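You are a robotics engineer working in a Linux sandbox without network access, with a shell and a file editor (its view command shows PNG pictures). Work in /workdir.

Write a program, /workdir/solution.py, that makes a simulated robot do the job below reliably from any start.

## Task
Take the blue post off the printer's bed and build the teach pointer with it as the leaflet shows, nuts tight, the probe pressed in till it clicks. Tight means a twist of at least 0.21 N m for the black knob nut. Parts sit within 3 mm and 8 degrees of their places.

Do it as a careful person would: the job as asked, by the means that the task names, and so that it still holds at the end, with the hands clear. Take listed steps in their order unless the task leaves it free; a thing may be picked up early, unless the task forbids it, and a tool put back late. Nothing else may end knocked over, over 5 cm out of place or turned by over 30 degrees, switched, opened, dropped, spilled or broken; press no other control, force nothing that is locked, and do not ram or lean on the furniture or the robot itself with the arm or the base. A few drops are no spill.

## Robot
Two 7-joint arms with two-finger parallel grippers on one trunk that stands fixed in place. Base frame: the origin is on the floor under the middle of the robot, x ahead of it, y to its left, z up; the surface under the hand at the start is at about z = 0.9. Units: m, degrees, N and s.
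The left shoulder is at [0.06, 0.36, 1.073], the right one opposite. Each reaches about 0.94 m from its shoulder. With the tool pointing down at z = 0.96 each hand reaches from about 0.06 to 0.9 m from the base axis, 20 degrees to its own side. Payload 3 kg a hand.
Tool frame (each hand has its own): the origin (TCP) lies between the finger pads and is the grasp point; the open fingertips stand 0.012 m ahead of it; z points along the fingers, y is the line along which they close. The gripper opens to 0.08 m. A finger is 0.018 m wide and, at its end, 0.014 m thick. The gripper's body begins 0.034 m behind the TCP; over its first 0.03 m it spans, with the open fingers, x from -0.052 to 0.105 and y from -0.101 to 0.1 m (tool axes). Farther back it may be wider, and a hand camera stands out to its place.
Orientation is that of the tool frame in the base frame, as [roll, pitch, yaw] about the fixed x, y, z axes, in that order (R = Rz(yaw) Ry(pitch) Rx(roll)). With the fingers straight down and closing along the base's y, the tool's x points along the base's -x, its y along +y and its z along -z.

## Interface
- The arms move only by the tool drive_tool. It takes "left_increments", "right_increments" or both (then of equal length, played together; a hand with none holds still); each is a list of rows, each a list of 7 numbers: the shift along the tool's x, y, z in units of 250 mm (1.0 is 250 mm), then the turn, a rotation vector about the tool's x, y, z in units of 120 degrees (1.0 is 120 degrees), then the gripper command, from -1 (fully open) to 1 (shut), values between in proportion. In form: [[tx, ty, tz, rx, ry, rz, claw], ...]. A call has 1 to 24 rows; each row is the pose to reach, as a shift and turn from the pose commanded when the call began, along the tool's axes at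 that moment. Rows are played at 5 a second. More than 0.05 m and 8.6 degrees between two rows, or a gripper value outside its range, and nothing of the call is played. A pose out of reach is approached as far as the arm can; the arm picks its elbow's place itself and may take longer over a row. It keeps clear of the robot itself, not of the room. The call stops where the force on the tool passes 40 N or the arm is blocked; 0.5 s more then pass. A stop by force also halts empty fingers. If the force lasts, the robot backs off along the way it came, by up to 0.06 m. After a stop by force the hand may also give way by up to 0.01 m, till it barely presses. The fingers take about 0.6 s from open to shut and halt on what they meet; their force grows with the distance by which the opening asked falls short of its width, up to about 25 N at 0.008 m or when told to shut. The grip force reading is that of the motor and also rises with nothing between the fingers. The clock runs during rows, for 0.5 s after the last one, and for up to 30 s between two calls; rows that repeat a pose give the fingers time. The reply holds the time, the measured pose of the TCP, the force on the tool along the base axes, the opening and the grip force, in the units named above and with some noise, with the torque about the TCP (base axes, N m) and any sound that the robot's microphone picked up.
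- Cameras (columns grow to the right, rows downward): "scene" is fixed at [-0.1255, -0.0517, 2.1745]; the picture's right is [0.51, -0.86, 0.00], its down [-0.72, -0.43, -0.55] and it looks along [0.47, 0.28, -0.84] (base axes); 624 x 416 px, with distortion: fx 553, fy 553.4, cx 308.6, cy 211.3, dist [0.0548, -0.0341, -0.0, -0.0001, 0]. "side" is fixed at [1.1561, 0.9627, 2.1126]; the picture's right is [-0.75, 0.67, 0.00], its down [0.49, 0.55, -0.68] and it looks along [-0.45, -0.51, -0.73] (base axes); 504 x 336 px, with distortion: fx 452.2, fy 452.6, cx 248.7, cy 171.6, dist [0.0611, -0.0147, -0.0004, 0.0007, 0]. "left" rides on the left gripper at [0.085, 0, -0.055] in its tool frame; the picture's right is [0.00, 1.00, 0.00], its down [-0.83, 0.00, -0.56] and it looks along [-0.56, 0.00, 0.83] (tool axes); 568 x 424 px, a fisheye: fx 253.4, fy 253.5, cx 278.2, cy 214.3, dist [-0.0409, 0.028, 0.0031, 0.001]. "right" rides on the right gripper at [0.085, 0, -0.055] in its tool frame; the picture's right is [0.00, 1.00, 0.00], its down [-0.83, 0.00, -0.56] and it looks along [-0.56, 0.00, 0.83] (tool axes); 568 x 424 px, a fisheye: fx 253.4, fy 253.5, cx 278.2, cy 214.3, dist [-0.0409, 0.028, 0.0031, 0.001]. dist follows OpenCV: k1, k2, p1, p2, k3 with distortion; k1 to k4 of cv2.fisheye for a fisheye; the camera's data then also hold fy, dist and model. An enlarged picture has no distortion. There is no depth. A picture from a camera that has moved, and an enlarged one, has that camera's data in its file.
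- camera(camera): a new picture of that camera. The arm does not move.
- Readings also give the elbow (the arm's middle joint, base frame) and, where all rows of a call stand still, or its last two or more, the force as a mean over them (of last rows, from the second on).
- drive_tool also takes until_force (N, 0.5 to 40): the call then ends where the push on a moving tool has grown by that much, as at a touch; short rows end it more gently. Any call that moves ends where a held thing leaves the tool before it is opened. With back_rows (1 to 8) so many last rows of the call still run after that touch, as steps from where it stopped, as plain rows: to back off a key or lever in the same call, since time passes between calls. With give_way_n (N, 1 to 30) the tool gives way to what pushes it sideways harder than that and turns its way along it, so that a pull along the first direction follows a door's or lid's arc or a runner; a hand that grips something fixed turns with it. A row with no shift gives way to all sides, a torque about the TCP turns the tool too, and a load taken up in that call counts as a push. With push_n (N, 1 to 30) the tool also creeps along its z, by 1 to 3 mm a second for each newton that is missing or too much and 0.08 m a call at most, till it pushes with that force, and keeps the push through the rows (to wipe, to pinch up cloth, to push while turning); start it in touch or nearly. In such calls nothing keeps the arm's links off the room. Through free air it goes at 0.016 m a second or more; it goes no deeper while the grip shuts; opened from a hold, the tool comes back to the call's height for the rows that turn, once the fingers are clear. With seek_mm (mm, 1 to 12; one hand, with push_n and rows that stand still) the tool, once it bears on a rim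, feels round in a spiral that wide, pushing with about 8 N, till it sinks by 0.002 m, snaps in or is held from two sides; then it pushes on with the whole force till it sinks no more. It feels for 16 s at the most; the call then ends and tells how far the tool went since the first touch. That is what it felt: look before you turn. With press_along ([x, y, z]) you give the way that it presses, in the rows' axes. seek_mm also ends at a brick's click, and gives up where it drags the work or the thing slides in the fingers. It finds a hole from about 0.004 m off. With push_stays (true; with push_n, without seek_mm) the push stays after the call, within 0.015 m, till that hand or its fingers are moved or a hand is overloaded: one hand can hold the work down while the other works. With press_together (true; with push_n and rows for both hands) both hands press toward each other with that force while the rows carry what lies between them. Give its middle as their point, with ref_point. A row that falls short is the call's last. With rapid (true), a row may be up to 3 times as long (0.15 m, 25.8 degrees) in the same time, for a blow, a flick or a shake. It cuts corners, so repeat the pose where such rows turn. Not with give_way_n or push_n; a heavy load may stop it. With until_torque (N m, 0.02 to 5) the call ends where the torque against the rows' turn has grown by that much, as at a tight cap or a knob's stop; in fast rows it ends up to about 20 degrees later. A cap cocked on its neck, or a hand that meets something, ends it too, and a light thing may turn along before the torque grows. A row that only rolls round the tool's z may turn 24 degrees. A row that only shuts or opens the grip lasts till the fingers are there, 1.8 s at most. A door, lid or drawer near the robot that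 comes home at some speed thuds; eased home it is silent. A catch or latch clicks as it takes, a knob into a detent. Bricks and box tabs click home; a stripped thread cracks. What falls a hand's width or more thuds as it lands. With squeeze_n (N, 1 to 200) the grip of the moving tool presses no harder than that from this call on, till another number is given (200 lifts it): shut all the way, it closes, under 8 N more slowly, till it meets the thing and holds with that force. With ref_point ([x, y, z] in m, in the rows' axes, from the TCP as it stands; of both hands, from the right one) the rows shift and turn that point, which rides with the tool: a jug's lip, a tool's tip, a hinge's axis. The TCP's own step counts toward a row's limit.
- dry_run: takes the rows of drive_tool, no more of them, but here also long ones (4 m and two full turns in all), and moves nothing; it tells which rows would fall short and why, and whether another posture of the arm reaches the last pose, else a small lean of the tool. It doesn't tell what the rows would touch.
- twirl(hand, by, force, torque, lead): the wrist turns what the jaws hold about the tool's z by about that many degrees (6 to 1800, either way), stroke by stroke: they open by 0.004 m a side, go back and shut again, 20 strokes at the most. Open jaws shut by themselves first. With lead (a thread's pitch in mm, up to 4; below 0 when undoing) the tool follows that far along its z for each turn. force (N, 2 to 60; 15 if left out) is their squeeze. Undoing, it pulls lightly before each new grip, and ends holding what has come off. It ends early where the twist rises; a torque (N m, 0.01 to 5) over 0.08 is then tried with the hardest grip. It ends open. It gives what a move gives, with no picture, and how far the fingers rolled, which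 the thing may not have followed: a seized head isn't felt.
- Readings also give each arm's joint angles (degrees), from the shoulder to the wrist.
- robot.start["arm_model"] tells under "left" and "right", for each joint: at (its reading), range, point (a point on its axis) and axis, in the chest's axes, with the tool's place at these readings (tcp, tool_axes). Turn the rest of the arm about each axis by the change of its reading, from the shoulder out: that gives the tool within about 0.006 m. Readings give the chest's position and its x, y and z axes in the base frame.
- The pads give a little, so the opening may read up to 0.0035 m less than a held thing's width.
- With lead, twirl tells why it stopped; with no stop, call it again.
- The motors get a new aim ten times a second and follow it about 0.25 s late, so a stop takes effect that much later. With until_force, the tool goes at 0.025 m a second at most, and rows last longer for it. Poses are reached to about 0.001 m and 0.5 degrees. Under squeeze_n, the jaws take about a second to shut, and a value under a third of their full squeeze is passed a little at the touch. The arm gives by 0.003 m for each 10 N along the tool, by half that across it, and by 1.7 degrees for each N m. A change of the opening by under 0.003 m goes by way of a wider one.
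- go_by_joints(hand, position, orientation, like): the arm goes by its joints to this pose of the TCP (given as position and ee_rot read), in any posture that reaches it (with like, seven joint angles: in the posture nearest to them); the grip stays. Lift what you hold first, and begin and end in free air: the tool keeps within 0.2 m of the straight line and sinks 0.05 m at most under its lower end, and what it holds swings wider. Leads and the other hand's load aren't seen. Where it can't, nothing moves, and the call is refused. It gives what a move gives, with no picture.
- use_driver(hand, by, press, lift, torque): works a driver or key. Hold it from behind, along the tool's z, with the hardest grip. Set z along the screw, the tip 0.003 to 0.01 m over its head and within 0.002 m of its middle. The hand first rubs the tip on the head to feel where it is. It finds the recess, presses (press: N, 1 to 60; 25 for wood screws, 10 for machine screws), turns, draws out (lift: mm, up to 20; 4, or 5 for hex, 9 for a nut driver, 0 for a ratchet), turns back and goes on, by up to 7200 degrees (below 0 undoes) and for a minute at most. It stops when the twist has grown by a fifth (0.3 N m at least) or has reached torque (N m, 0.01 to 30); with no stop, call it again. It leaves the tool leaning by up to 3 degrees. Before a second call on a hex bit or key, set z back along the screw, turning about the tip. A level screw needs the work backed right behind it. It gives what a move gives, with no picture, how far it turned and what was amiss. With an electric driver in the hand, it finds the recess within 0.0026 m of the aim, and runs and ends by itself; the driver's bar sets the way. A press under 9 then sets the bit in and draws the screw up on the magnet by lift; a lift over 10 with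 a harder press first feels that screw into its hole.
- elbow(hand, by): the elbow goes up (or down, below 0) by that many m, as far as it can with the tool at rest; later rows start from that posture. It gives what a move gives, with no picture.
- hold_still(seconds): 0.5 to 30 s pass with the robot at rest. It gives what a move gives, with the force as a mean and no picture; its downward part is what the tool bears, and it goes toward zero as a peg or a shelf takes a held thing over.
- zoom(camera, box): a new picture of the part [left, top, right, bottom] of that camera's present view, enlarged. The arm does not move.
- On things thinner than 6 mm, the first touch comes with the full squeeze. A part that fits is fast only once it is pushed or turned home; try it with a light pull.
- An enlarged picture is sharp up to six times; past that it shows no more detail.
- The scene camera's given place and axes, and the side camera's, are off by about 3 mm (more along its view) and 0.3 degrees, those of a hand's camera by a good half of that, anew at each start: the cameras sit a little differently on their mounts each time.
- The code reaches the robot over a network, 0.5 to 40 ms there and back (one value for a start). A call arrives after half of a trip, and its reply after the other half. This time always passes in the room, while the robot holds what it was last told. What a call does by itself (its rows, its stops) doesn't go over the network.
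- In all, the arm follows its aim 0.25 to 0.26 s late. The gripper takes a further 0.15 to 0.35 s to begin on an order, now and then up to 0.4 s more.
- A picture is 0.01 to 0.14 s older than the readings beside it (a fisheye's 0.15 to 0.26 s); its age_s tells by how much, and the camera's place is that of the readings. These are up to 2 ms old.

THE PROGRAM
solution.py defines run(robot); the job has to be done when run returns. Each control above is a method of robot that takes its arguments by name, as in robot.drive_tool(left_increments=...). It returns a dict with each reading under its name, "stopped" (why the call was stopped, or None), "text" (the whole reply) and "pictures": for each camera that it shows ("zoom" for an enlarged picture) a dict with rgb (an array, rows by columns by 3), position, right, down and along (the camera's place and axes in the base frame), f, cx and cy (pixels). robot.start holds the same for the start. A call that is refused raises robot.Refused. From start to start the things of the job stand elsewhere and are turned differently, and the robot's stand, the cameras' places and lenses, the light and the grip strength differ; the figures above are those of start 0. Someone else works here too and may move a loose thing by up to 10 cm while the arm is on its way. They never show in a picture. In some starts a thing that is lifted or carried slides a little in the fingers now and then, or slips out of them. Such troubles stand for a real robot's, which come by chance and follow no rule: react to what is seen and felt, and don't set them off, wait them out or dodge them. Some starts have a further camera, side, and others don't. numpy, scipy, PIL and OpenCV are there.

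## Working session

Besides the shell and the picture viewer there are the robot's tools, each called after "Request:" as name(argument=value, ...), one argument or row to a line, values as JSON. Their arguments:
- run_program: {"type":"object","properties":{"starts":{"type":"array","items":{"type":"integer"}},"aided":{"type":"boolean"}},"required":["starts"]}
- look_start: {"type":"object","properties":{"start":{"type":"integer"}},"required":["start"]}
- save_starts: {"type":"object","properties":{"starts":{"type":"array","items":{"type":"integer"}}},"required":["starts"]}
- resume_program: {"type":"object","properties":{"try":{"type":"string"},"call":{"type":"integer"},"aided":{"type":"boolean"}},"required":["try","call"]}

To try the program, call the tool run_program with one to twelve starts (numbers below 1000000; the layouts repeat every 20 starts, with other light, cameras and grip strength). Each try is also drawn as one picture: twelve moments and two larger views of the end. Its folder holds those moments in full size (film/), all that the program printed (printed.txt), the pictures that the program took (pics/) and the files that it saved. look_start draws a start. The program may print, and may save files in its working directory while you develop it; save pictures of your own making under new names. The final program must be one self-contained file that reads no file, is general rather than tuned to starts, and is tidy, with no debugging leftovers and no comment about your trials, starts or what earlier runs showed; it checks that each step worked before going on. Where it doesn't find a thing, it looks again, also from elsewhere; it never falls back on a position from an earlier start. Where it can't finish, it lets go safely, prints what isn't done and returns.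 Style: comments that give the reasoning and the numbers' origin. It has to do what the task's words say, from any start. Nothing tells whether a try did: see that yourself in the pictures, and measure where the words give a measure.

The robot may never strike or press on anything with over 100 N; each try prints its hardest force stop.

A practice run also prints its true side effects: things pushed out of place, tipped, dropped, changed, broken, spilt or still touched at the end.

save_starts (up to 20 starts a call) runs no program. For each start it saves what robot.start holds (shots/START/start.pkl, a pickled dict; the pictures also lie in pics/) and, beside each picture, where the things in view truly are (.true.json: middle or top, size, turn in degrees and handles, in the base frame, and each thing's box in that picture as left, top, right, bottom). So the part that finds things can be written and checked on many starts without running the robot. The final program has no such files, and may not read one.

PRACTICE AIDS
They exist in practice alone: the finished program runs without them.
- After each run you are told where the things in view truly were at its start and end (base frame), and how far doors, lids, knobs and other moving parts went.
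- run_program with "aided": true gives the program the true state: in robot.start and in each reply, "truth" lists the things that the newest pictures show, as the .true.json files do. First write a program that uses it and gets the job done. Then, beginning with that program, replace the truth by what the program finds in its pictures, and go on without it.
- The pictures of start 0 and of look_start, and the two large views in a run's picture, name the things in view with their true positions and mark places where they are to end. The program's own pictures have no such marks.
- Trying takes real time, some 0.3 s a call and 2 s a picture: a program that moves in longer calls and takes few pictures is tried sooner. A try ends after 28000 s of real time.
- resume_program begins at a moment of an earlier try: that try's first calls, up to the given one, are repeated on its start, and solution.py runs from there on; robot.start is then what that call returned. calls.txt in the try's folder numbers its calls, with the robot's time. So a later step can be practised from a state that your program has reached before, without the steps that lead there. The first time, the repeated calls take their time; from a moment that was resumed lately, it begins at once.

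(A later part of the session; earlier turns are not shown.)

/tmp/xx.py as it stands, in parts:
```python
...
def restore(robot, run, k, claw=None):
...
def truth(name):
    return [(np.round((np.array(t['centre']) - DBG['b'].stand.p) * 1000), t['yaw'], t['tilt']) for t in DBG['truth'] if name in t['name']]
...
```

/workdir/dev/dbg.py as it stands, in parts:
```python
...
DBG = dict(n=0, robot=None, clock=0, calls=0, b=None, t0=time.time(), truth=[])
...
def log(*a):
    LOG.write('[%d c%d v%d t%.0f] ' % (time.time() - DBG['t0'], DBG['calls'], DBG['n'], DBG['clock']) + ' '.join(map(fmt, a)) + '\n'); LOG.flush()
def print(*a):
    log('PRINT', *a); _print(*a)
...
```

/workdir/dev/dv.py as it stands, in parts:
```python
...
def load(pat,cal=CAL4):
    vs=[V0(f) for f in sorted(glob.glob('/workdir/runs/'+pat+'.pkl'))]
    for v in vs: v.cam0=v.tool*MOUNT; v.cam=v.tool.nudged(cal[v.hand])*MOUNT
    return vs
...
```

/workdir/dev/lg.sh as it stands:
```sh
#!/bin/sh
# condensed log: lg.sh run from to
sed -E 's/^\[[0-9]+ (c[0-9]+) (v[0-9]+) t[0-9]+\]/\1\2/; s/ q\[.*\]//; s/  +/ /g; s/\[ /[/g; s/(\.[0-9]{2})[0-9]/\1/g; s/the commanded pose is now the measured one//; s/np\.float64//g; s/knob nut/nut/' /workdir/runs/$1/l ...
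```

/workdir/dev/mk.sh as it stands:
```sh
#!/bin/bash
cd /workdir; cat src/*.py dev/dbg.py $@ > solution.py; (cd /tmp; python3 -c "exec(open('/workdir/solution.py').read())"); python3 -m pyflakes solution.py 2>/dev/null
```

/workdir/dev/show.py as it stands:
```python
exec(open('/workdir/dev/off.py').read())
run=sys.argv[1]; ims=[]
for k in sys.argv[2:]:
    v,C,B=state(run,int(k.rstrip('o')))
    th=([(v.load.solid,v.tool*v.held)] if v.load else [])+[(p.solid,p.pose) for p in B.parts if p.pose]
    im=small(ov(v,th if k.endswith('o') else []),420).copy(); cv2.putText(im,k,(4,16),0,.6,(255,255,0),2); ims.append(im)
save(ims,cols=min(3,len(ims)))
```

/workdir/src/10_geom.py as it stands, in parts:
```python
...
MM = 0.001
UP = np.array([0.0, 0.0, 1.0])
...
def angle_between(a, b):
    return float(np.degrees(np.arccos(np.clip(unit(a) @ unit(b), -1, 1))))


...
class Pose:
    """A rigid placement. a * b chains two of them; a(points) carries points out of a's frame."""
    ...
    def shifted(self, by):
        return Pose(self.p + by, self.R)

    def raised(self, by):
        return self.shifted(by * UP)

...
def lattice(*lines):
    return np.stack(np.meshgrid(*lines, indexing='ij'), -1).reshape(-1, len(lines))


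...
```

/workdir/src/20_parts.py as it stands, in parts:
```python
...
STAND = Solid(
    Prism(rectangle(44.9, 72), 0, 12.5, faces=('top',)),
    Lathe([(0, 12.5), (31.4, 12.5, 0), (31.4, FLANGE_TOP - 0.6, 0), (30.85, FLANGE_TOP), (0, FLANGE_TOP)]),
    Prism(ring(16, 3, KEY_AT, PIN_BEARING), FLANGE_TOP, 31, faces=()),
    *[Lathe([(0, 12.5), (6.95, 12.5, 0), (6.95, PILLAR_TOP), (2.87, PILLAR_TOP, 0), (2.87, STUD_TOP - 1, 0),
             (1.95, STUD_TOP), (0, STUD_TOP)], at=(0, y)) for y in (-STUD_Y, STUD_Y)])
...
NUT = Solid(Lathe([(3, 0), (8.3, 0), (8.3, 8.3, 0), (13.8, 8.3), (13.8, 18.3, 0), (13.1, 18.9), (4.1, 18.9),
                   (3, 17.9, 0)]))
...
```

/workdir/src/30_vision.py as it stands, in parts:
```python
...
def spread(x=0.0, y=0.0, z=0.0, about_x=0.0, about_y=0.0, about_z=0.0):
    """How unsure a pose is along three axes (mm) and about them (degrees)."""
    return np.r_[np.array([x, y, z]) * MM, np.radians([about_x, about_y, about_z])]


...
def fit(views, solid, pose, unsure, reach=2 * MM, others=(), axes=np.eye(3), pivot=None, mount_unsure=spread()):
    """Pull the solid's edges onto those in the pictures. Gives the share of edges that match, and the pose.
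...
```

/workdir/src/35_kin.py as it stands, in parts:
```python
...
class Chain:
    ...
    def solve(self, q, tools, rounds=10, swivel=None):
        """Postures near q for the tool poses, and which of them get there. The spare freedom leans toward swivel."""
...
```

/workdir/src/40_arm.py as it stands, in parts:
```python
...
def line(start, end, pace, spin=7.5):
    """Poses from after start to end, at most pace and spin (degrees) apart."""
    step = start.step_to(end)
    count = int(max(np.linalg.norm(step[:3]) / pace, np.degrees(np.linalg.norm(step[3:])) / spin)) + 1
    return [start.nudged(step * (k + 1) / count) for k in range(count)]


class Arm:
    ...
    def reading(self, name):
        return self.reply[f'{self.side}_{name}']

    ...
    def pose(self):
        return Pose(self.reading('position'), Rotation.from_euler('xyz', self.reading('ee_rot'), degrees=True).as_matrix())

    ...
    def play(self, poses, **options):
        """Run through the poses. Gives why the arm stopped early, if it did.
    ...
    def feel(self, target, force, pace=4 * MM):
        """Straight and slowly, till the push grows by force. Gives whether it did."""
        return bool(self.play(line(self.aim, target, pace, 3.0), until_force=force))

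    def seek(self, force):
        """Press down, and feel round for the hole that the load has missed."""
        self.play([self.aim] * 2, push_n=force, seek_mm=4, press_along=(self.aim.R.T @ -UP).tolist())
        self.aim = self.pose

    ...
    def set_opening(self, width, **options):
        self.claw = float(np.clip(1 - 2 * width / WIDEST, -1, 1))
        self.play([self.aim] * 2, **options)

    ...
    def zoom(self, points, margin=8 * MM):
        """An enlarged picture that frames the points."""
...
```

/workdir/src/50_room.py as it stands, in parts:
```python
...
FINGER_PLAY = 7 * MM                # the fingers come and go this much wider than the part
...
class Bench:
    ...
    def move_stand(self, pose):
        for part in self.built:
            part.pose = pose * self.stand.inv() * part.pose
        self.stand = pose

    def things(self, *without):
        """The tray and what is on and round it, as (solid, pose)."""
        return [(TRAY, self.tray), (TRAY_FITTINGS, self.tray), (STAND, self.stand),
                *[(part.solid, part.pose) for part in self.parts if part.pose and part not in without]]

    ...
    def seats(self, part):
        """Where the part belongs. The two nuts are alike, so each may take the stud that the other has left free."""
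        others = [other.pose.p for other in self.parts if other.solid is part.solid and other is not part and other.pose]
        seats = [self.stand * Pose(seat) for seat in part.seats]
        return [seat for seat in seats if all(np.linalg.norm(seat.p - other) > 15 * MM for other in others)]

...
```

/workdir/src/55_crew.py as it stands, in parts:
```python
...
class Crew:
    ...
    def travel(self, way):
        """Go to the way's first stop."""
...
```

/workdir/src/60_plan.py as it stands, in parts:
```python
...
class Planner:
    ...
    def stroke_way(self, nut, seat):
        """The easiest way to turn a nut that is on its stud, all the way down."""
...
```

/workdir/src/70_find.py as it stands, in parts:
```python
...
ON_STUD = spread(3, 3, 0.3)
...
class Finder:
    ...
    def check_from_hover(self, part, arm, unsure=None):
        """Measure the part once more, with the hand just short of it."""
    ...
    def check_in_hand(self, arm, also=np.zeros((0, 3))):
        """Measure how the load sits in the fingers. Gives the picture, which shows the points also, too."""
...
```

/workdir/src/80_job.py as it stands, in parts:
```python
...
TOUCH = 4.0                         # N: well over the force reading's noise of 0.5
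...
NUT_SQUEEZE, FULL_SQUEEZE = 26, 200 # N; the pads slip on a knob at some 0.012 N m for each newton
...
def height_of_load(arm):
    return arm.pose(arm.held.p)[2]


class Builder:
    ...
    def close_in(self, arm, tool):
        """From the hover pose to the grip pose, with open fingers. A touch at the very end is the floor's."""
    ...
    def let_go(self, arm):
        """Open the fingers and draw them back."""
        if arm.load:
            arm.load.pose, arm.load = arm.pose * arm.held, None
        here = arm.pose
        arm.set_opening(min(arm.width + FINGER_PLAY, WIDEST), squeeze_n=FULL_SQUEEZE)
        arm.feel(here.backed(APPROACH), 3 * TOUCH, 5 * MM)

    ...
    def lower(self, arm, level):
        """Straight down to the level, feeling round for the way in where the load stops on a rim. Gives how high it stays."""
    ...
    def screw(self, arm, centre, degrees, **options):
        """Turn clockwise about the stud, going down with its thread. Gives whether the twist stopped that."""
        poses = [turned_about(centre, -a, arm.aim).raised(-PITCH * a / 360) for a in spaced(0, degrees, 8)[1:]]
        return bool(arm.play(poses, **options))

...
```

```bash
cd /workdir; for s in 0 2 3 4 6 7 8 9 11 12 15 19; do echo == $s; sh dev/lg.sh 035_start$s 1 999 'XXXX' | grep  "lowered nut\|sought nut\|pull\|seated nut" | grep -B1 -A0 "pull" | grep -v "^--" | cut -c1-90 | paste - - | cut -c1-150; done
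```

```text
== 0
c308v73 lowered nut 5.78 [0.5 -0.4 -0.2]	c311v73 pull [0.25 -0.33 2.69] [0. -0. 3.] [-0.2 0.4 -0.4]
== 2
c241v46 lowered nut 7.98 [0. 0.2 -2.5]	c244v46 pull [-0.67 -0.96 0.04] [0. 0. 0.] [1.8 -4.3 -1. ]
c399v56 lowered nut 7.54 [0.5 1.3 0. ]	c402v56 pull [-1.74 -0.15 -0.14] [0. 0. 0.] [-3.1 -1.5 0.6]
== 3
c273v65 lowered nut 5.32 [0.1 -0.4 0. ]	c276v65 pull [-0.52 -0.15 2.73] [0. -0. 3.] [0.4 0.5 -0.4]
== 4
c231v51 lowered nut 7.93 [-0.9 -0.3 0.4]	c234v51 pull [-0.03 0.51 0.21] [0. 0. 0.2] [-0.2 -0.2 -0.5]
== 6
c291v67 lowered nut 6.93 [-0.3 0.9 0.4]	c294v67 pull [0.81 0.06 -0.12] [0. 0. 0.] [-0.6 -0.6 -0.1]
== 7
c209v41 lowered nut 6.27 [-0.1 -0.5 0.1]	c212v41 pull [-0.21 0.96 0.04] [0. 0. 0.] [-2.9 3.5 -0.5]
c363v51 lowered nut 6.05 [1. -0.8 0.4]	c366v51 pull [-0.04 0.05 0.37] [0. 0. 0.33] [-1.1 -0.4 -0.2]
== 8
c219v45 lowered nut 6.26 [0. -1. -0.9]	c222v45 pull [-0.59 0.2 -0.08] [0. 0. 0.] [0.4 -0.5 -0.3]
c381v60 lowered nut 6.16 [-0.1 -0.6 0.2]	c384v60 pull [-0.05 0.43 0. ] [0. 0. 0.] [-0.2 0.4 -0.1]
== 9
c206v43 lowered nut 6.34 [0.3 -0.2 -0.3]	c209v43 pull [-0.07 -0.59 -0.22] [0. 0. 0.] [-0.3 0.3 0.2]
== 11
c251v53 lowered nut 5.53 [-0.1 -0.6 0. ]	c254v53 pull [-2.83 -1.47 0.17] [0. 0. 0.19] [-0.9 0.7 -0.6]
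c470v73 lowered nut 6.51 [0. -0.7 0.2]	c473v73 pull [1.32 0.58 1.41] [0. -0. 1.4] [0.7 0.2 -0.4]
== 12
c201v41 lowered nut 5.97 [-0.4 0.2 0.2]	c204v41 pull [-0.14 -0.16 0.18] [0. -0. 0.2] [0.1 -1. 0.6]
c465v80 lowered nut 6.11 [0.1 0.4 0.9]	c468v80 pull [0.07 0.35 -0.16] [0. 0. 0.] [3.3 2.9 -0.6]
== 15
c247v46 lowered nut 6.20 [-0.7 -1.1 -0.3]	c250v46 pull [-0.14 -0.04 0.11] [0. 0. 0.2] [-0.1 -1.2 -0.8]
c469v66 lowered nut 6.24 [-0.1 -0.5 1.2]	c472v66 pull [-0.19 -0.01 0.2 ] [0. 0. 0.19] [-0.3 -1. 0.5]
== 19
c201v44 lowered nut 5.94 [0. 0. -0.9]	c204v44 pull [-0.74 0. 0.07] [0. 0. 0.] [-3.7 -2.5 -0.4]
c436v77 lowered nut 5.61 [0.2 0.6 -0.4]	c439v77 pull [-2.06 -0.43 -0.1 ] [0. 0. 0.] [-4.8 -2.9 1.3]
```

```bash
cd /workdir; sh dev/lg.sh 035_start19 | grep -n "" | sed -n '44,125p' | cut -c1-130
```

```text
44:c150v36 pick yoke True l c2.9 (35 226 16) yaw-90 lean8
45:c155v37 hover yoke 0.97 (34.7 159.3 10.0 y-0.3 t0.2) [-0.33 -0.68 1.01]
46:c162v38 in hand yoke 0.95 (34.5 159.9 31.4 y-0.5 t0.1) [-0.19 0.52 0.36 0.11 0.01 -0.26]
47:c162v38 put yoke True l c1.8 (-0 66 74) yaw-90 lean8
48:c167v39 in hand yoke 0.95 (0.8 -0.4 184.4 y-0.4 t0.2) [-0. -0.18 -0.19 0.08 -0.05 -0.02]
49:c167v39 seat 0.89 (549.5 29.8 904.0 y-0.4 t0.0)
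50:c171v39 lowered yoke 16.06 [-0.9 1.2 0.1]
51:c173v40 in hand yoke 0.89 (0.6 -1.1 84.5 y-0.4 t0.1) [-0.03 -0.12 0.34 -0.28 0.06 -0.03]
52:c174v40 ! drive_tool stopped in row 2 (left hand): it sank and bears again, or is held from two sides;  [] None
53:c174v40 sought yoke 0.74 [1. 1.1 0.6] stopped in row 2 (left hand): it sank and bears again, or is held from two sides; 
54:c178v41 seated yoke 0.92 (0.2 -0.7 68.3 y-0.3 t0.1)
55:c178v41 pick nut True r c2.9 (28 -278 19) yaw90 lean20
56:c187v42 hover nut 0.71 (27.5 -275.9 -4.0 y-0.0 t0.0) [-0.27 -1.31 0. ]
57:c194v43 in hand nut 0.75 (26.9 -274.9 10.2 y0.1 t0.1) [-0.59 -0.02 0.18 -0.03 -0.06 0.13]
58:c194v43 put nut True r c2.1 (3 -61 101) yaw150 lean20
59:c199v44 in hand nut 0.64 (-0.6 -56.8 93.1 y59.5 t0.1) [-0.12 0.26 -0.12 -0. -0.04 0.03]
60:c199v44 seat 0.78 (550.4 30.0 904.0 y-0.0 t0.0)
61:c201v44 lowered nut 5.94 [0. 0. -0.9]
62:c202v44 nut turned [-3.8 -2.1 -0.3] None
63:c204v44 pull [-0.74 0. 0.07] [0. 0. 0.] [-3.7 -2.5 -0.4]
64:c207v45 in hand nut 0.67 (2.3 -56.8 88.6 y-40.2 t1.9) [0.16 1.3 -0.71 -1.18 -0.89 0.07]
65:c207v45 seat 0.41 (551.8 30.8 904.0 y1.2 t0.0)
66:c211v46 in hand nut 0.58 (-2.7 -56.5 90.3 y59.5 t1.9) [-0.28 3.11 -1.61 -1.25 0.99 -0.06]
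67:c211v46 seat 0.32 (551.8 30.8 904.0 y1.2 t0.0)
68:c213v46 lowered nut 11.17 [0.1 -2.5 -4.7]
69:c215v47 in hand nut 0.72 (3.9 -61.4 89.7 y59.6 t2.0) [-0.44 -3.5 0.53 -1.15 1.39 -0.05]
70:c216v47 ! drive_tool stopped in row 2 (right hand): it sank and bears again, or is held from two sides;  [] None
71:c216v47 sought nut 5.78 [0.8 -0.3 -3.9] stopped in row 2 (right hand): it sank and bears again, or is held from two sides; 
72:c217v47 nut turned [2.8 2.1 -0.3] None
73:c221v48 seated nut 0.69 (6.8 -65.5 82.9 y-40.3 t1.1)
74:c229v50 stand 0.60 (2.8 -8.4 0.0 y3.7 t0.0)
75:c233v51 seated yoke 0.87 (0.3 -0.9 67.4 y3.0 t0.3)
76:c236v52 seated nut 0.80 (3.7 -58.4 83.3 y-40.2 t0.1)
77:c236v52 strokes r c1.7 (7 -60 98) yaw154 lean33
78:c240v53 hover nut 0.69 (3.2 -58.2 83.4 y-40.2 t0.0) [-0.6 0.32 0.07]
79:c329v53 stroke True 1.35 [-0.1, 0.06, 0.14] [-2. -2. 3.1] 0.02 24.90
80:c330v53 slip [0.02, -0.17, 0.13] [0.6 -1.3 -0.1]
81:c334v53 stroke True 7.38 [-0.06, 0.02, 0.01] [-2.3 -0.8 0.1] 0.02 23.40
82:c335v53 slip [0.03, -0.01, 0.22] [1.2 0. -0.9]
83:c345v55 stand 0.70 (1.5 -0.8 0.0 y1.6 t0.0)
84:c348v56 seated nut 0.82 (1.6 -58.8 78.0 y-42.4 t0.1)
85:c348v56 pick nut False l c1.7 (29 107 21) yaw-91 lean16
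86:c356v57 hover nut 0.10 (26.7 100.1 -0.2 y60.0 t7.3) [-1.16 -9.06 0.09]
87:c356v57 PRINT Trouble: the nut is not where it was
88:c366v59 stand 0.65 (-0.3 0.0 0.0 y1.4 t0.0)
89:c369v60 seated nut 0.77 (1.2 -58.4 77.9 y-42.6 t0.1)
90:c376v62 measured nut 0.12 (20.3 111.5 6.7 y89.0 t114.4)
91:c406v72 measured nut 0.00 (0.7 -119.2 10.1 y10.1 t53.2)
92:c414v74 measured nut 0.72 (-126.3 79.1 0.2 y172.9 t49.8)
93:c414v74 pick nut True l c2.7 (-140 79 16) yaw175 lean-17
94:c422v75 hover nut 0.75 (-125.8 78.9 0.2 y173.0 t49.5) [0.46 -0.26 -0.04]
95:c429v76 in hand nut 0.74 (-127.1 78.4 13.5 y172.9 t51.0) [2.28 -0.25 0.16 -0.12 1.41 -0.05]
96:c429v76 put nut True l c1.4 (-6 62 100) yaw-44 lean34
97:c434v77 in hand nut 0.69 (-2.3 59.0 92.7 y-43.8 t1.3) [-0.68 -0.28 -0.37 -0.22 1.43 -0.04]
98:c434v77 seat 0.70 (555.7 21.1 904.0 y1.5 t0.0)
99:c436v77 lowered nut 5.61 [0.2 0.6 -0.4]
100:c437v77 nut turned [-5. -1.4 2.7] None
101:c439v77 pull [-2.06 -0.43 -0.1 ] [0. 0. 0.] [-4.8 -2.9 1.3]
102:c442v78 in hand nut 0.68 (-0.7 59.0 91.4 y-143.7 t1.2) [-2.48 -0.16 0.54 -0.39 -0.63 -0.01]
103:c442v78 seat 0.28 (555.7 21.1 904.0 y1.5 t0.0)
104:c445v79 in hand nut 0.72 (-1.0 56.1 92.3 y-78.9 t0.9) [1.71 -0.21 -0.8 -0.13 0.85 -0.02]
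105:c445v79 seat 0.49 (557.1 22.3 904.0 y2.1 t0.0)
106:c448v80 in hand nut 0.80 (-3.1 59.2 93.0 y-43.9 t0.4) [-1.65 -0.21 0.03 -0.11 0.12 -0.01]
107:c448v80 seat 0.32 (557.1 22.3 904.0 y2.1 t0.0)
108:c450v80 lowered nut 6.25 [-1.1 -0.4 1.6]
109:c451v80 nut turned [-1.1 0.2 4.3] None
110:c455v81 seated nut 0.07 (-3.1 58.3 84.3 y-143.9 t0.4)
111:c464v83 stand 0.62 (-0.0 6.6 0.0 y2.6 t0.0)
112:c467v84 seated nut 0.83 (2.3 -58.2 77.8 y-41.4 t0.1)
113:c470v85 seated nut 0.03 (-3.1 51.7 84.3 y-143.9 t0.4)
114:c473v86 seated nut 0.13 (-2.6 58.5 84.4 y-143.9 t0.1)
115:c476v87 seated nut 0.19 (-2.7 58.5 84.4 y-143.9 t0.0)
116:c482v89 measured nut 0.59 (-7.8 52.7 82.8 y-85.3 t51.6)
117:c482v89 pick nut False l c1.5 (-7 47 101) yaw-85 lean27
118:c485v90 hover nut 0.00 (-7.8 52.6 82.7 y-85.8 t50.6) [0.05 -0.12 -0.08]
119:c485v90 PRINT Trouble: the nut is not where it was
120:c495v92 stand 0.57 (-0.2 -0.1 0.0 y2.5 t0.0)
121:c498v93 seated nut 0.80 (2.6 -58.2 78.0 y-41.4 t0.1)
122:c521v102 seated nut 0.68 (-7.7 53.3 82.6 y-85.7 t51.3)
123:c525v103 seated nut 0.69 (-7.6 53.3 82.5 y-85.3 t51.2)
124:c528v104 seated nut 0.61 (-7.6 53.2 82.6 y-85.0 t51.4)
125:c535v106 measured nut 0.57 (-8.2 52.4 81.5 y-85.2 t50.2)
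```

```bash
cd /workdir; sh dev/lg.sh 035_start12 1 999 'XXXX' | sed -n '52,55p'; sed -n 197,201p runs/035_start12/calls.txt; export OMP_NUM_THREADS=1; python -c "
import pickle
d=pickle.load(open('runs/035_start12/v041.pkl','rb'))
for t in d['truth']:
    if 'nut' in t['name'] or 'stand' in t['name']: print(t)
"
cat > /tmp/x.py <<'E'
@guarded
def run(robot):
    b, arm = restore(robot, '035_start12', 41)
    B = b.bench; B.built = B.parts[:3]; nut = arm.load
    def look(tag):
        v = arm.zoom(B.stand(STAND.corners))
        log(tag, 'truth', truth('nut'), truth('stand'))
    def rd(tag):
        log(tag, 'off', (arm.pose.p - arm.aim.p) / MM, 'F', arm.force, 'T', arm.reading('torque')[2], 'w %.1f' % (arm.opening / MM), arm.reading('grasp_force'), arm.reply['stopped'])
    b.finder.check_in_hand(arm); look('start')
    seat = min(B.seats(nut), key=lambda s: np.linalg.norm(s.p - (arm.pose * arm.held).p))
    arm.feel(arm.aim.shifted(np.r_[(seat.p - (arm.pose * arm.held).p)[:2], 0]), 8)
    gap = b.lower(arm, seat.p[2]); rd('lowered')
    A = arm.pose; c = (arm.pose * arm.held).p
    b.screw(arm, c, 100, until_torque=0.15); rd('turned')
    turned = arm.aim
    s = arm.feel(turned.raised(3 * MM), 3.5, MM); rd('pull'); log(s, (arm.pose.p - turned.p) / MM)
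    Bp = arm.pose
    def fix(A, Bp):
        n = np.array([A.R[:2, 1], Bp.R[:2, 1]]); return np.linalg.solve(n, [n[0] @ A.p[:2], n[1] @ Bp.p[:2]])
    log('centre', (c[:2] - seat.p[:2]) / MM, (fix(A, Bp) - seat.p[:2]) / MM)
    b.let_go(arm); look('started')
    nut.pose = seat.raised(5.7 * MM)
    way = b.planner.stroke_way(nut, seat); log('strokes', way)
    arm, (tool, opening), (turned, _) = way.arm, *way.stops[1:3]
    arm.width = opening - FINGER_PLAY
    b.crew.travel(way); b.finder.check_from_hover(nut, arm, ON_STUD); look('hover')
    tool = tool.shifted(nut.pose.p - seat.p); b.close_in(arm, tool)
    def strokes(n, squeeze, feedback, **opt):
        nonlocal tool
        for _ in range(n):
            t0 = DBG['clock']
            arm.set_opening(0, squeeze_n=squeeze); rd('  shut'); A = arm.pose
            b.screw(arm, nut.pose.p, 100, **opt); rd('  turned'); Bp = arm.pose
            e = np.r_[fix(A, Bp) - nut.pose.p[:2], 0]
            log('stroke', squeeze, 'e', e[:2] / MM, 'ang', angle_between(A.R[:, 1], Bp.R[:, 1]))
            d = feedback * e - 0.278 * MM * UP
            nut.pose, tool = nut.pose.shifted(d), tool.shifted(d)
            arm.set_opening(arm.width + FINGER_PLAY, squeeze_n=FULL_SQUEEZE)
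            arm.play(line(arm.aim, tool, 20 * MM, 18) + [tool], rapid=True)
            log('  took', DBG['clock'] - t0)
            look('   ')
    strokes(3, 4, 0)
    strokes(2, 8, 0)
    strokes(5, 26, 0.7, until_torque=0.22)
    strokes(2, 26, 0, give_way_n=2)
    strokes(1, 26, 0, give_way_n=2, until_torque=0.22)
E
cat dev/res.py /tmp/x.py > /tmp/xx.py; sh dev/mk.sh /tmp/xx.py
```

```text
c194v40 put nut True r c1.4 (-3 65 99) yaw120 lean-35
c199v41 in hand nut 0.81 (0.5 58.2 91.6 y59.8 t0.9) [0.39 0.28 -2.05 -0.88 0.07 0.02]
c199v41 seat 0.93 (349.9 29.6 904.0 y0.2 t0.0)
c201v41 lowered nut 5.97 [-0.4 0.2 0.2]
197 347.9 s drive_tool
198 349.0 s hold_still
199 349.0 s zoom
200 349.8 s drive_tool
201 352.3 s drive_tool
{'name': 'black knob nut', 'centre': [0.35, 0.088, 1.006], 'size': [0.028, 0.027, 0.019], 'yaw': 49.0, 'tilt': 2, 'foot_top_z': [0.995, 1.016]}
{'name': 'black knob nut', 'centre': [0.222, -0.087, 0.911], 'size': [0.028, 0.027, 0.019], 'yaw': 111.0, 'tilt': 49, 'foot_top_z': [0.89, 0.932]}
{'name': 'flange stand', 'centre': [0.35, 0.03, 0.946], 'size': [0.144, 0.09, 0.085], 'yaw': -90.0, 'tilt': 0, 'foot_top_z': [0.904, 0.989]}
```

Request:
resume_program(
  try="035_start12",
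  call=199,
  aided=true,
)

```text
start 12: the program ran to its end; ended at 481 s after 84 calls; force stops 0; side effects: none; picture: runs/036_start12/film.png
truly, at the start (base frame, m): blue printed part middle [0.688, 0.087, 1.058], turned -76.0 degrees; pin adapter middle [0.28, 0.229, 0.915], turned 92.0 degrees; clamp yoke middle [0.385, 0.19, 0.919], turned -90.0 degrees; grip collar middle [0.299, -0.316, 0.926], turned -152.0 degrees; nose cap middle [0.295, 0.14, 0.923], turned -90.0 degrees; tip guard middle [0.422, -0.213, 0.927], turned -116.0 degrees; black knob nut middle [0.426, 0.064, 0.913], turned -11.0 degrees; black knob nut middle [0.222, -0.087, 0.911], turned 111.0 degrees; steel probe middle [0.38, -0.175, 0.93], turned -90.0 degrees; print key middle [0.604, -0.207, 1.061], slid to -0.0 (shut 0.0, open 0.003); stop key middle [0.604, -0.243, 1.061], slid to -0.0 (shut 0.0, open 0.003); heat key middle [0.604, -0.207, 1.03], slid to -0.0 (shut 0.0, open 0.003); feed key middle [0.604, -0.243, 1.03], slid to -0.0 (shut 0.0, open 0.003); bed key middle [0.604, -0.207, 0.999], slid to -0.0 (shut 0.0, open 0.003); home key middle [0.604, -0.243, 0.999], slid to -0.0 (shut 0.0, open 0.003); head cable chain middle [0.71, 0.109, 1.22], slid to 0.0 (shut 0.0, open 0.055)
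truly, at the end (base frame, m): blue printed part middle [0.348, 0.032, 1.011], turned 153.0 degrees; pin adapter middle [0.348, 0.032, 0.941], turned -87.0 degrees; clamp yoke middle [0.348, 0.032, 0.977], turned 93.0 degrees; grip collar middle [0.299, -0.316, 0.926], turned -152.0 degrees; nose cap middle [0.295, 0.14, 0.923], turned -90.0 degrees; tip guard middle [0.422, -0.213, 0.927], turned -116.0 degrees; black knob nut middle [0.346, 0.09, 0.994], turned 96.0 degrees; black knob nut middle [0.222, -0.087, 0.911], turned 111.0 degrees; steel probe middle [0.38, -0.175, 0.93], turned -90.0 degrees; flange stand middle [0.348, 0.032, 0.946], turned -87.0 degrees; pointer kit tray middle [0.34, 0.03, 0.907], turned -90.0 degrees; hex key middle [0.5, 0.14, 0.902], turned -78.0 degrees; pliers middle [0.523, -0.09, 0.908], turned 82.0 degrees; printed test cube middle [0.535, 0.31, 0.91], turned 21.0 degrees; pointer leaflet middle [0.347, 0.576, 1.033], turned -90.0 degrees; print bed middle [0.695, 0.035, 0.98], slid to 0.17 (shut 0.0, open 0.17)
truly, parts that move: print key slides from 0 (shut) to 3 (open) mm: -0 at the start, -0 to -0 on the way, -0 at the end; stop key slides from 0 (shut) to 3 (open) mm: -0 at the start, -0 to -0 on the way, -0 at the end; heat key slides from 0 (shut) to 3 (open) mm: -0 at the start, -0 to -0 on the way, -0 at the end; feed key slides from 0 (shut) to 3 (open) mm: -0 at the start, -0 to -0 on the way, -0 at the end; bed key slides from 0 (shut) to 3 (open) mm: -0 at the start, -0 to -0 on the way, -0 at the end; home key slides from 0 (shut) to 3 (open) mm: -0 at the start, -0 to -0 on the way, -0 at the end; head cable chain slides from 0 (shut) to 55 (open) mm: 0 at the start, 0 to 0 on the way, 0 at the end; laptop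 lid turns from 0 (shut) to 135 (open) degrees: 128.1 at the start, 128.1 to 128.1 on the way, 128.1 at the end
```

```bash
cd /workdir; sh dev/lg.sh 036_start12 1 999 XXX | sed -E 's/array//g; s/, \(\[-1[0-9]+\., -1[0-9]+\., [0-9]+\.\]\), 111.0, 49\)//' | cut -c1-135
```

```text
c2v1 in hand nut 0.79 (0.4 58.2 91.5 y59.8 t0.8) [0.43 0.33 -2.1 -0.78 -0.01 0.02]
c3v2 start truth [(([0., 58., 101.]), 49.0, 2), (([-128., -117., 7.]), 111.0, 49)] [(([0., 0., 42.]), -90.0, 0)]
c5v2 lowered nut 6.01 [0.5 -0.3 0.8]
c5v2 lowered off [-0.17 0.01 0.04] F [0.5 -0.3 0.8] T -0.02 w 26.6 19.90 stopped in row 8 (right hand): the force on the tool changed b
c6v2 turned off [0.15 0.73 0.12] F [2.9 -0.5 -1. ] T -0.02 w 26.6 20.00 None
c7v2 pull off [0.15 0.83 -0.08] F [1.2 0.2 -1.3] T -0.04 w 26.6 19.60 stopped in row 3 (right hand): the force on the tool changed by a
c7v2 True [0.15 0.83 0.12]
c7v2 centre [-0.17 0.01] [-0.69 0.6 ]
c10v3 started truth [(([0., 59., 93.]), -53.0, 0), (([-128., -117., 7.]), 111.0, 49)] [(([1., 1., 42.]), -89.0, 0)]
c10v3 strokes r c2.0 (-3 61 98) yaw150 lean-33
c15v4 hover nut 0.84 (-0.2 58.5 83.7 y-0.1 t0.0) [-0.33 -0.17 0. ]
c16v5 hover truth [(([0., 59., 93.]), -53.0, 0), (([-128., -117., 7.]), 111.0, 49)] [(([1., 1., 42.]), -89.0, 0)]
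c20v5 shut off [0.41 -0.06 0.41] F [0.7 1.3 -0.7] T 0.05 w 27.3 2.80 None
c21v5 turned off [-0.66 0.07 0.28] F [-0.9 -0.3 2.5] T 0.00 w 27.3 3.50 None
c21v5 stroke 4 e [-0.39 0.41] ang 100.27
c23v5 took 7.80
c24v6 truth [(([-1., 59., 93.]), -153.0, 0), (([-128., -117., 7.]), 111.0, 49)] [(([0., 1., 42.]), -89.0, 0)]
c25v6 shut off [-0.59 0.54 0.38] F [-0.6 1.4 -0.1] T 0.00 w 27.8 3.80 None
c26v6 turned off [-0.76 0.17 0.26] F [-1.5 1.4 0.2] T -0.03 w 27.8 4.20 None
c26v6 stroke 4 e [-0.47 0.5 ] ang 100.20
c28v6 took 8.30
c29v7 truth [(([-1., 59., 93.]), 107.0, 0), (([-128., -117., 7.]), 111.0, 49)] [(([0., 1., 42.]), -89.0, 0)]
c30v7 shut off [0.31 0.34 0.46] F [-1.4 -1.7 0.9] T 0.02 w 28.0 3.10 None
c31v7 turned off [-0.66 0.57 0.74] F [-1.9 0.9 0.1] T -0.03 w 27.7 3.20 None
c31v7 stroke 4 e [-0.48 0.8 ] ang 100.19
c33v7 took 8.30
c34v8 truth [(([-1., 59., 93.]), 17.0, 0), (([-128., -117., 7.]), 111.0, 49)] [(([0., 1., 42.]), -89.0, 0)]
c35v8 shut off [0.11 0.14 0.64] F [2. 3.7 -0.8] T -0.02 w 27.3 7.90 None
c36v8 turned off [-1.16 0.07 0.72] F [-3.8 0.1 0.7] T 0.00 w 27.2 7.90 None
c36v8 stroke 8 e [-0.69 0.62] ang 100.15
c38v8 took 8.50
c39v9 truth [(([-1., 59., 92.]), -81.0, 0), (([-128., -117., 7.]), 111.0, 49)] [(([0., 1., 42.]), -89.0, 0)]
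c40v9 shut off [-0.09 0.04 0.42] F [-0.8 0.2 -0.8] T 0.00 w 26.9 7.00 None
c41v9 turned off [-1.36 -0.03 0.4 ] F [-3.8 -0.2 1.8] T 0.04 w 27.0 7.70 None
c41v9 stroke 8 e [-0.91 0.51] ang 99.95
c43v9 took 8.70
c44v10 truth [(([-1., 59., 92.]), 179.0, 0), (([-128., -117., 7.]), 111.0, 49)] [(([0., 1., 42.]), -89.0, 0)]
c45v10 shut off [0.11 0.14 0.1 ] F [0.2 1.7 -0.1] T 0.03 w 26.9 20.00 None
c46v10 turned off [-1.16 -0.03 0.07] F [-4.4 -2.3 0.4] T 0.01 w 26.9 20.70 None
c46v10 stroke 26 e [-0.65 0.58] ang 100.20
c48v10 took 7.90
c49v11 truth [(([-1., 59., 92.]), 78.0, 0), (([-128., -117., 7.]), 111.0, 49)] [(([0., 1., 42.]), -89.0, 0)]
c50v11 shut off [-0.83 0.33 1.07] F [0.3 3.2 0.1] T 0.06 w 26.8 19.90 None
c51v11 turned off [-1.1 0.26 0.95] F [-3.3 0.3 2.2] T 0.02 w 26.8 20.10 None
c51v11 stroke 26 e [-0.95 0.42] ang 100.16
c53v11 took 7.70
c54v12 truth [(([-2., 59., 91.]), -24.0, 0), (([-128., -117., 7.]), 111.0, 49)] [(([0., 1., 42.]), -88.0, 0)]
c55v12 shut off [-0.57 0.14 1.05] F [0.4 0.7 -0.5] T 0.02 w 27.1 19.50 None
c56v12 turned off [-0.44 -0.14 0.93] F [-2.4 0.6 -0.3] T -0.02 w 27.1 19.40 None
c56v12 stroke 26 e [-0.32 0. ] ang 100.19
c58v12 took 8.00
c59v13 truth [(([-2., 59., 91.]), -124.0, 0), (([-128., -117., 7.]), 111.0, 49)] [(([0., 1., 42.]), -88.0, 0)]
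c60v13 shut off [-0.04 -0.07 0.73] F [0.1 -0.1 0.1] T -0.03 w 27.2 20.10 None
c61v13 turned off [-0.21 -0.04 0.81] F [-1.8 0.9 2.2] T 0.00 w 27.2 20.00 None
c61v13 stroke 26 e [-0.18 0.01] ang 100.20
c63v13 took 7.70
c64v14 truth [(([-2., 59., 91.]), 136.0, 0), (([-128., -117., 7.]), 111.0, 49)] [(([0., 1., 42.]), -88.0, 0)]
c65v14 shut off [-0.12 0.22 -0.99] F [0.2 0.6 -0.5] T -0.01 w 27.1 20.10 None
c66v14 turned off [0.22 0.25 -0.41] F [-0.1 3.3 -5.2] T -0.04 w 27.1 19.70 None
c66v14 stroke 26 e [0.09 0.11] ang 100.15
c68v14 took 8.60
c69v15 truth [(([-2., 59., 91.]), 36.0, 0), (([-128., -117., 7.]), 111.0, 49)] [(([0., 1., 42.]), -89.0, 0)]
c70v15 shut off [-0.48 0.35 0.69] F [0.2 3.1 0.1] T 0.03 w 27.3 20.00 None
c71v15 turned off [-0.75 0.27 0.76] F [0.7 0.5 0. ] T 0.03 w 27.3 20.00 None
c71v15 stroke 26 e [-0.64 0.43] ang 100.19
c73v15 took 7.60
c74v16 truth [(([-2., 60., 90.]), -64.0, 0), (([-128., -117., 7.]), 111.0, 49)] [(([-1., 2., 42.]), -88.0, 0)]
c75v16 shut off [-1.08 0.35 -0.14] F [-0.2 0.7 0.1] T 0.00 w 27.1 20.00 None
c76v16 turned off [-1.45 0.57 -0.06] F [2.8 -2.2 -0.6] T 0.02 w 27.1 19.80 None
c76v16 stroke 26 e [-1.46 0.57] ang 100.19
c78v16 took 7.70
c79v17 truth [(([-3., 60., 90.]), -164.0, 0), (([-128., -117., 7.]), 111.0, 49)] [(([-1., 2., 42.]), -88.0, 0)]
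c80v17 shut off [-2.18 0.95 0.34] F [0.3 2.9 0. ] T -0.03 w 27.0 19.60 None
c81v17 turned off [-2.15 1.17 0.42] F [3.1 -0.4 -0.5] T 0.02 w 27.0 20.50 None
c81v17 stroke 26 e [-2.28 1.02] ang 100.15
c83v17 took 7.70
c84v18 truth [(([-4., 60., 90.]), 96.0, 0), (([-128., -117., 7.]), 111.0, 49)] [(([-2., 2., 42.]), -87.0, 0)]
```

```bash
cd /workdir; sh dev/lg.sh 035_start0 | grep -n "" | grep -A14 "c30[0-9]v7[23] in hand\|c30[0-9]v7[23] seat" | head -24 | cut -c1-130; echo; sh dev/lg.sh 035_start3 | grep -n "" | sed -n '75,125p' | cut -c1-130
```

```text
79:c301v72 in hand nut 0.78 (72.2 -273.6 10.0 y0.1 t0.4) [-0.75 2.03 -0.77 0.32 -0.16 0.07]
80:c301v72 put nut True r c1.8 (4 -61 102) yaw150 lean20
81:c306v73 in hand nut 0.63 (0.2 -57.3 92.4 y45.2 t0.5) [-0.52 1.66 -0.47 0.4 0.2 0.01]
82:c306v73 seat 0.74 (350.2 130.3 904.0 y0.2 t0.0)
83:c308v73 lowered nut 5.78 [0.5 -0.4 -0.2]
84:c309v73 nut turned [-0.1 0. -1. ] None
85:c311v73 pull [0.25 -0.33 2.69] [0. -0. 3.] [-0.2 0.4 -0.4]
86:c314v74 in hand nut 0.70 (0.1 -59.0 93.0 y-54.6 t0.2) [0.19 -0.37 0.05 -0.04 -0.35 0.01]
87:c314v74 seat 0.68 (349.2 130.0 904.0 y0.1 t0.0)
88:c318v75 in hand nut 0.64 (0.9 -59.7 93.7 y45.0 t0.2) [-0.18 -0.39 0.11 -0.03 0.22 0.06]
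89:c318v75 seat 0.59 (349.9 130.2 904.0 y0.5 t0.0)
90:c320v75 lowered nut 5.94 [0.1 0.5 0.2]
91:c321v75 nut turned [-3.7 1. -0.1] None
92:c325v76 seated nut 0.67 (0.5 -59.1 83.1 y-54.8 t0.2)
93:c325v76 strokes r c2.0 (4 -61 98) yaw150 lean33
94:c328v77 hover nut 0.71 (-0.8 -59.4 83.4 y-54.8 t0.0) [-1.31 -0.78 -0.04]
95:c425v77 stroke True 19.63 [-0.06, -0.01, -0.01] [-2.2 1.7 1. ] 0.02 25.70
96:c426v77 slip [0.04, -0.09, 0.17] [-2. -0.7 -0.2]

75:c279v66 in hand nut 0.66 (-1.3 -59.2 93.9 y49.5 t0.4) [-0.74 -0.06 0.13 -0.07 0.36 -0.02]
76:c279v66 seat 0.77 (349.1 80.2 904.0 y0.1 t0.0)
77:c283v67 in hand nut 0.62 (0.3 -58.5 94.2 y149.6 t0.1) [-0.21 0.07 0.05 0.1 -0.06 0.01]
78:c283v67 seat 0.69 (349.2 80.6 904.0 y0.6 t0.0)
79:c285v67 lowered nut 5.62 [-0.3 -0.3 -0.3]
80:c286v67 nut turned [0. 1.5 -0.2] None
81:c287v67 ! drive_tool None ['heard: thud'] thud
82:c290v68 seated nut 0.01 (0.7 -58.6 84.1 y50.1 t0.0)
83:c298v70 stand 0.62 (1.0 -0.4 0.0 y-0.7 t0.0)
84:c301v71 seated yoke 0.89 (-0.4 0.3 67.2 y179.2 t0.2)
85:c304v72 seated nut 0.10 (-0.7 -58.7 84.0 y50.1 t0.0)
86:c307v73 seated nut 0.13 (-0.7 -58.7 84.0 y50.1 t0.0)
87:c310v74 seated nut 0.14 (-0.8 -58.7 84.0 y50.1 t0.0)
88:c316v76 measured nut 0.17 (6.4 -55.1 75.5 y50.0 t6.4)
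89:c339v86 measured nut 0.35 (69.7 -174.7 10.9 y-146.2 t89.6)
90:c345v88 measured nut 0.61 (-56.5 -160.1 17.3 y-88.3 t177.5)
91:c345v88 pick nut False r c1.7 (-56 -160 16) yaw15 lean0
92:c349v89 hover nut 0.51 (-57.2 -160.0 18.9 y-180.0 t180.0) [-1.01 0.36 0. ]
93:c356v90 in hand nut 0.58 (-54.6 -160.0 31.4 y-85.4 t179.7) [-2.74 1.1 1.29 -0.21 0.23 -0.1 ]
94:c356v90 put nut False r c0.7 (-36 182 18) yaw60 lean-0
95:c362v91 in hand nut 0.56 (-33.4 184.4 44.5 y12.9 t179.7) [0.33 -0.02 0.01 -0.03 0.16 -0.01]
96:c364v91 set down True [-1.32 0.89 -1.98]
97:c366v91 pick nut False r c1.7 (-35 186 14) yaw60 lean-0
98:c371v92 hover nut 0.64 (-36.7 185.0 17.0 y-153.9 t179.2) [-1.25 -0.61 0.04]
99:c378v93 in hand nut 0.53 (-37.0 185.9 30.7 y-43.9 t179.0) [-1.02 0.93 -0.21 -0.11 -0.82 -0.04]
100:c378v93 put nut False r c0.9 (-36 -156 16) yaw15 lean-1
101:c384v94 in hand nut 0.62 (-35.1 -154.1 44.8 y42.7 t179.7) [0.23 0.05 -0.16 0.19 0.33 -0.01]
102:c386v94 set down True [0.77 0.15 -2.08]
103:c388v94 pick nut False r c1.7 (-34 -155 14) yaw15 lean0
104:c393v95 hover nut 0.58 (-36.2 -155.0 16.8 y-116.0 t179.4) [-1.93 -0.26 -0.06]
105:c400v96 in hand nut 0.56 (-35.2 -154.6 32.3 y173.3 t179.6) [-1.29 0.3 -1.34 -0.15 0.35 0. ]
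106:c400v96 put nut False r c0.9 (-35 184 14) yaw75 lean0
107:c406v97 in hand nut 0.62 (-34.5 184.4 43.4 y171.6 t179.9) [0.07 -0.01 -0.03 -0.04 0. -0. ]
108:c408v97 set down True [-0.61 0.29 -1.58]
109:c410v97 pick nut False r c1.5 (-35 185 16) yaw60 lean0
110:c415v98 hover nut 0.59 (-36.2 182.7 18.9 y-120.0 t180.0) [-1.45 -2.29 0. ]
111:c422v99 in hand nut 0.62 (-34.0 184.7 32.1 y161.3 t179.7) [-2.98 -0.04 1.41 -0.22 -0.18 0. ]
112:c422v99 put nut False r c0.9 (-38 -155 17) yaw15 lean-0
113:c428v100 in hand nut 0.57 (-35.2 -155.3 44.3 y-2.7 t179.9) [0.02 -0.01 -0.04 -0.1 0.21 0. ]
114:c430v100 set down True [0.24 0.57 -1.96]
115:c432v100 pick nut False r c1.7 (-35 -154 14) yaw15 lean-0
116:c437v101 hover nut 0.54 (-36.3 -154.6 16.9 y178.6 t179.3) [-1.54 -0.31 -0. ]
117:c444v102 in hand nut 0.62 (-30.1 -152.7 28.8 y66.3 t179.0) [-6.43 0.13 1.93 0.21 -0.81 -0.04]
118:c444v102 put nut False r c0.8 (-38 179 18) yaw60 lean-1
119:c450v103 in hand nut 0.52 (-36.4 181.8 45.9 y44.5 t178.9) [3.62 0.41 -1.73 0.28 -0.96 -0.11]
120:c452v103 set down False [-0.4 0.72 -2.53]
121:c461v105 measured nut 0.59 (-35.9 182.6 17.4 y87.9 t177.5)
122:c461v105 pick nut False r c1.5 (-36 182 16) yaw-105 lean0
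123:c465v106 hover nut 0.63 (-35.5 183.0 18.9 y-120.1 t180.0) [0.53 0.8 0. ]
124:c472v107 in hand nut 0.52 (-36.1 180.6 31.2 y97.2 t179.3) [1.52 -0.28 1.37 -0.22 -0.66 0.02]
125:c472v107 put nut False r c0.9 (-33 -154 18) yaw-165 lean1
```

```bash
cd /workdir; export OMP_NUM_THREADS=1; python dev/show.py 035_start19 88o 89o 90o; sh dev/lg.sh 035_start2 | grep -n "" | sed -n '84,122p' | cut -c1-130
```

```text
84:c373v53 seated nut 0.78 (-2.0 -58.3 78.6 y-147.8 t0.1)
85:c373v53 pick nut True r c2.6 (111 -59 19) yaw0 lean-33
86:c383v54 hover nut 0.84 (106.1 -59.2 -4.0 y0.0 t0.0) [-0.3 0.15 0. ]
87:c390v55 in hand nut 0.79 (105.4 -58.2 11.8 y0.0 t0.8) [-0.75 -0.2 1.69 -0.14 0.77 0.03]
88:c390v55 put nut True r c1.8 (-1 61 99) yaw148 lean-32
89:c397v56 in hand nut 0.80 (2.6 58.5 93.8 y147.5 t0.8) [0.36 0.03 -0.15 0.04 -0.87 -0.01]
90:c397v56 seat 0.89 (397.2 -75.8 904.0 y-2.4 t0.0)
91:c399v56 lowered nut 7.54 [0.5 1.3 0. ]
92:c400v56 nut turned [-1.7 -1.6 1.2] None
93:c402v56 pull [-1.74 -0.15 -0.14] [0. 0. 0.] [-3.1 -1.5 0.6]
94:c405v57 in hand nut 0.77 (2.5 58.6 90.0 y47.3 t1.7) [0.49 0.08 -0.45 0.21 -1.72 -0. ]
95:c405v57 seat 0.41 (397.3 -75.8 904.0 y-2.4 t0.0)
96:c409v58 in hand nut 0.72 (1.5 57.6 90.2 y147.5 t2.3) [0.95 0.23 -1.94 0.26 -2.29 -0.01]
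97:c409v58 seat 0.22 (397.3 -75.8 904.0 y-2.4 t0.0)
98:c411v58 lowered nut 6.32 [-0.6 0.1 0.7]
99:c412v58 nut turned [0.4 0.7 0.7] None
100:c416v59 seated nut 0.01 (2.4 58.6 84.4 y47.6 t0.0)
101:c423v61 stand 0.58 (0.8 4.8 0.0 y-1.5 t0.0)
102:c426v62 seated nut 0.83 (-1.3 -58.3 78.8 y-146.9 t0.2)
103:c429v63 seated nut 0.15 (0.9 53.4 84.5 y47.6 t0.3)
104:c432v64 seated nut 0.10 (0.9 53.4 84.5 y47.6 t0.3)
105:c435v65 seated nut 0.07 (1.5 58.6 84.4 y47.6 t0.0)
106:c441v67 measured nut 0.63 (0.1 54.1 82.5 y-109.8 t49.9)
107:c441v67 pick nut True r c7.7 (-6 44 98) yaw91 lean1
108:c445v68 hover nut 0.75 (0.5 54.1 82.6 y-110.3 t49.7) [0.41 0.02 0.09]
109:c452v69 in hand nut 0.63 (0.0 52.8 101.0 y-110.1 t50.2) [-0.08 0.07 2.08 -0.31 0.52 0.03]
110:c452v69 put nut False r c4.3 (41 168 17) yaw150 lean-46
111:c457v70 in hand nut 0.77 (47.1 163.9 22.5 y-60.1 t3.6) [0.86 0.44 -2.8 -1.81 3.02 0. ]
112:c457v70 PRINT Trouble: there is no room for the hand at the nut
113:c457v70 put nut False r c4.0 (-8 221 19) yaw-30 lean-49
114:c464v71 in hand nut 0.76 (-14.0 225.2 24.4 y119.9 t0.5) [-0.2 -0.11 -0.39 -0.12 0.4 -0.01]
115:c466v71 set down True [0.2 0.24 1.28]
116:c476v73 stand 0.66 (-0.4 -0.0 0.0 y-1.5 t0.0)
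117:c479v74 seated nut 0.81 (-1.1 -58.0 78.8 y-146.9 t0.2)
118:c479v74 pick nut True l c5.0 (-11 224 23) yaw150 lean20
119:c485v75 hover nut 0.44 (-14.5 225.4 0.0 y119.8 t0.0) [-0.88 -0.01 0. ]
120:c492v76 in hand nut 0.64 (-17.2 226.6 13.8 y120.0 t0.5) [2.67 1.96 -0.28 0.25 -0.44 0.15]
121:c492v76 put nut True l c1.9 (-4 64 102) yaw-47 lean19
122:c498v77 in hand nut 0.66 (1.6 60.3 94.1 y-76.6 t0.1) [-0.31 -0.05 0.07 0.08 -0.05 0.04]
```

View /tmp/m.png

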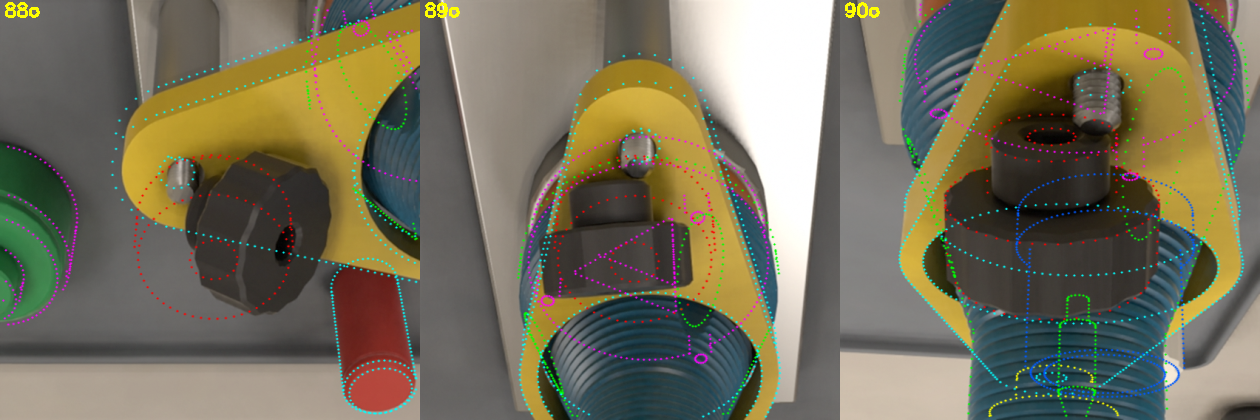

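```bash
cd /workdir; cat > /tmp/x.py <<'E'
@guarded
def run(robot):
    b, arm = restore(robot, '035_start12', 41)
    B = b.bench; B.built = B.parts[:3]; nut = arm.load
    def rd(tag):
        log(tag, 'gap %.2f' % ((height_of_load(arm) - seat.p[2]) / MM), 'xy', ((arm.pose * arm.held).p - seat.p)[:2] / MM, 'off', (arm.pose.p - arm.aim.p) / MM, 'F', arm.force, 'T', arm.reading('torque')[2], (arm.reply['stopped'] or '')[:60])
    b.finder.check_in_hand(arm)
    seat = min(B.seats(nut), key=lambda s: np.linalg.norm(s.p - (arm.pose * arm.held).p))
    R0 = arm.aim.R
    for dx, dy, mode in [(2.5, 0, 'push'), (0, -2, 'push'), (-2.5, 0, 'push'), (1.2, 0, 'push'), (0, 2.5, 'push'), (0, 0, 'lift'), (2.5, 0, 'seek'), (0, -3, 'seek'), (0, 0, 'push')]:
        want = Pose(seat.p + np.array([dx, dy, 15]) * MM - R0 @ arm.held.p, R0)
        arm.feel(want, 8); log('---', dx, dy, mode)
        arm.feel(arm.aim.raised(seat.p[2] + 3 * MM - height_of_load(arm)), TOUCH, 1.2 * MM); rd('lowered')
        c = (arm.pose * arm.held).p
        if mode == 'seek':
            arm.seek(6); rd('sought'); c = (arm.pose * arm.held).p; log(arm.reply['stopped'])
        if mode == 'lift':
            arm.play([arm.aim.raised(0.5 * MM)]); b.screw(arm, c, 100)
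        else:
            b.screw(arm, c, 100, push_n=4, press_along=(arm.aim.R.T @ -UP).tolist())
            if dx == 2.5 and mode == 'push': log(arm.reply['text'])
            rd('turned0'); arm.aim = arm.pose
        rd('turned')
        before, turned = arm.pose, arm.aim
        s = arm.feel(turned.raised(4 * MM), 3.5, MM); rd('pull'); log('stopped', s, 'rose %.2f' % ((arm.pose.p - before.p)[2] / MM))
        if s:
            b.screw(arm, (arm.pose * arm.held).p, -110)
        s = arm.feel(arm.aim.raised(seat.p[2] + 15 * MM - height_of_load(arm)), 5); rd('off')
        if s: break
        arm.feel(Pose(arm.aim.p + arm.aim.R @ arm.held.p - R0 @ arm.held.p, R0), 8)
        v = b.finder.check_in_hand(arm, seat.p + lattice([-1, 1], [-1, 1], [-1, 0]) * 25 * MM)
        share, base = fit([v], STAND, B.stand, spread(2, 2, 0, 0, 0, 1), 3 * MM, B.things()[3:] + [(NUT, v.tool * arm.held)])
        B.move_stand(base); seat = min(B.seats(nut), key=lambda s: np.linalg.norm(s.p - seat.p)); log('stand', share, base)
E
cat dev/res.py /tmp/x.py > /tmp/xx.py; sh dev/mk.sh /tmp/xx.py
```

```text
(no output)
```

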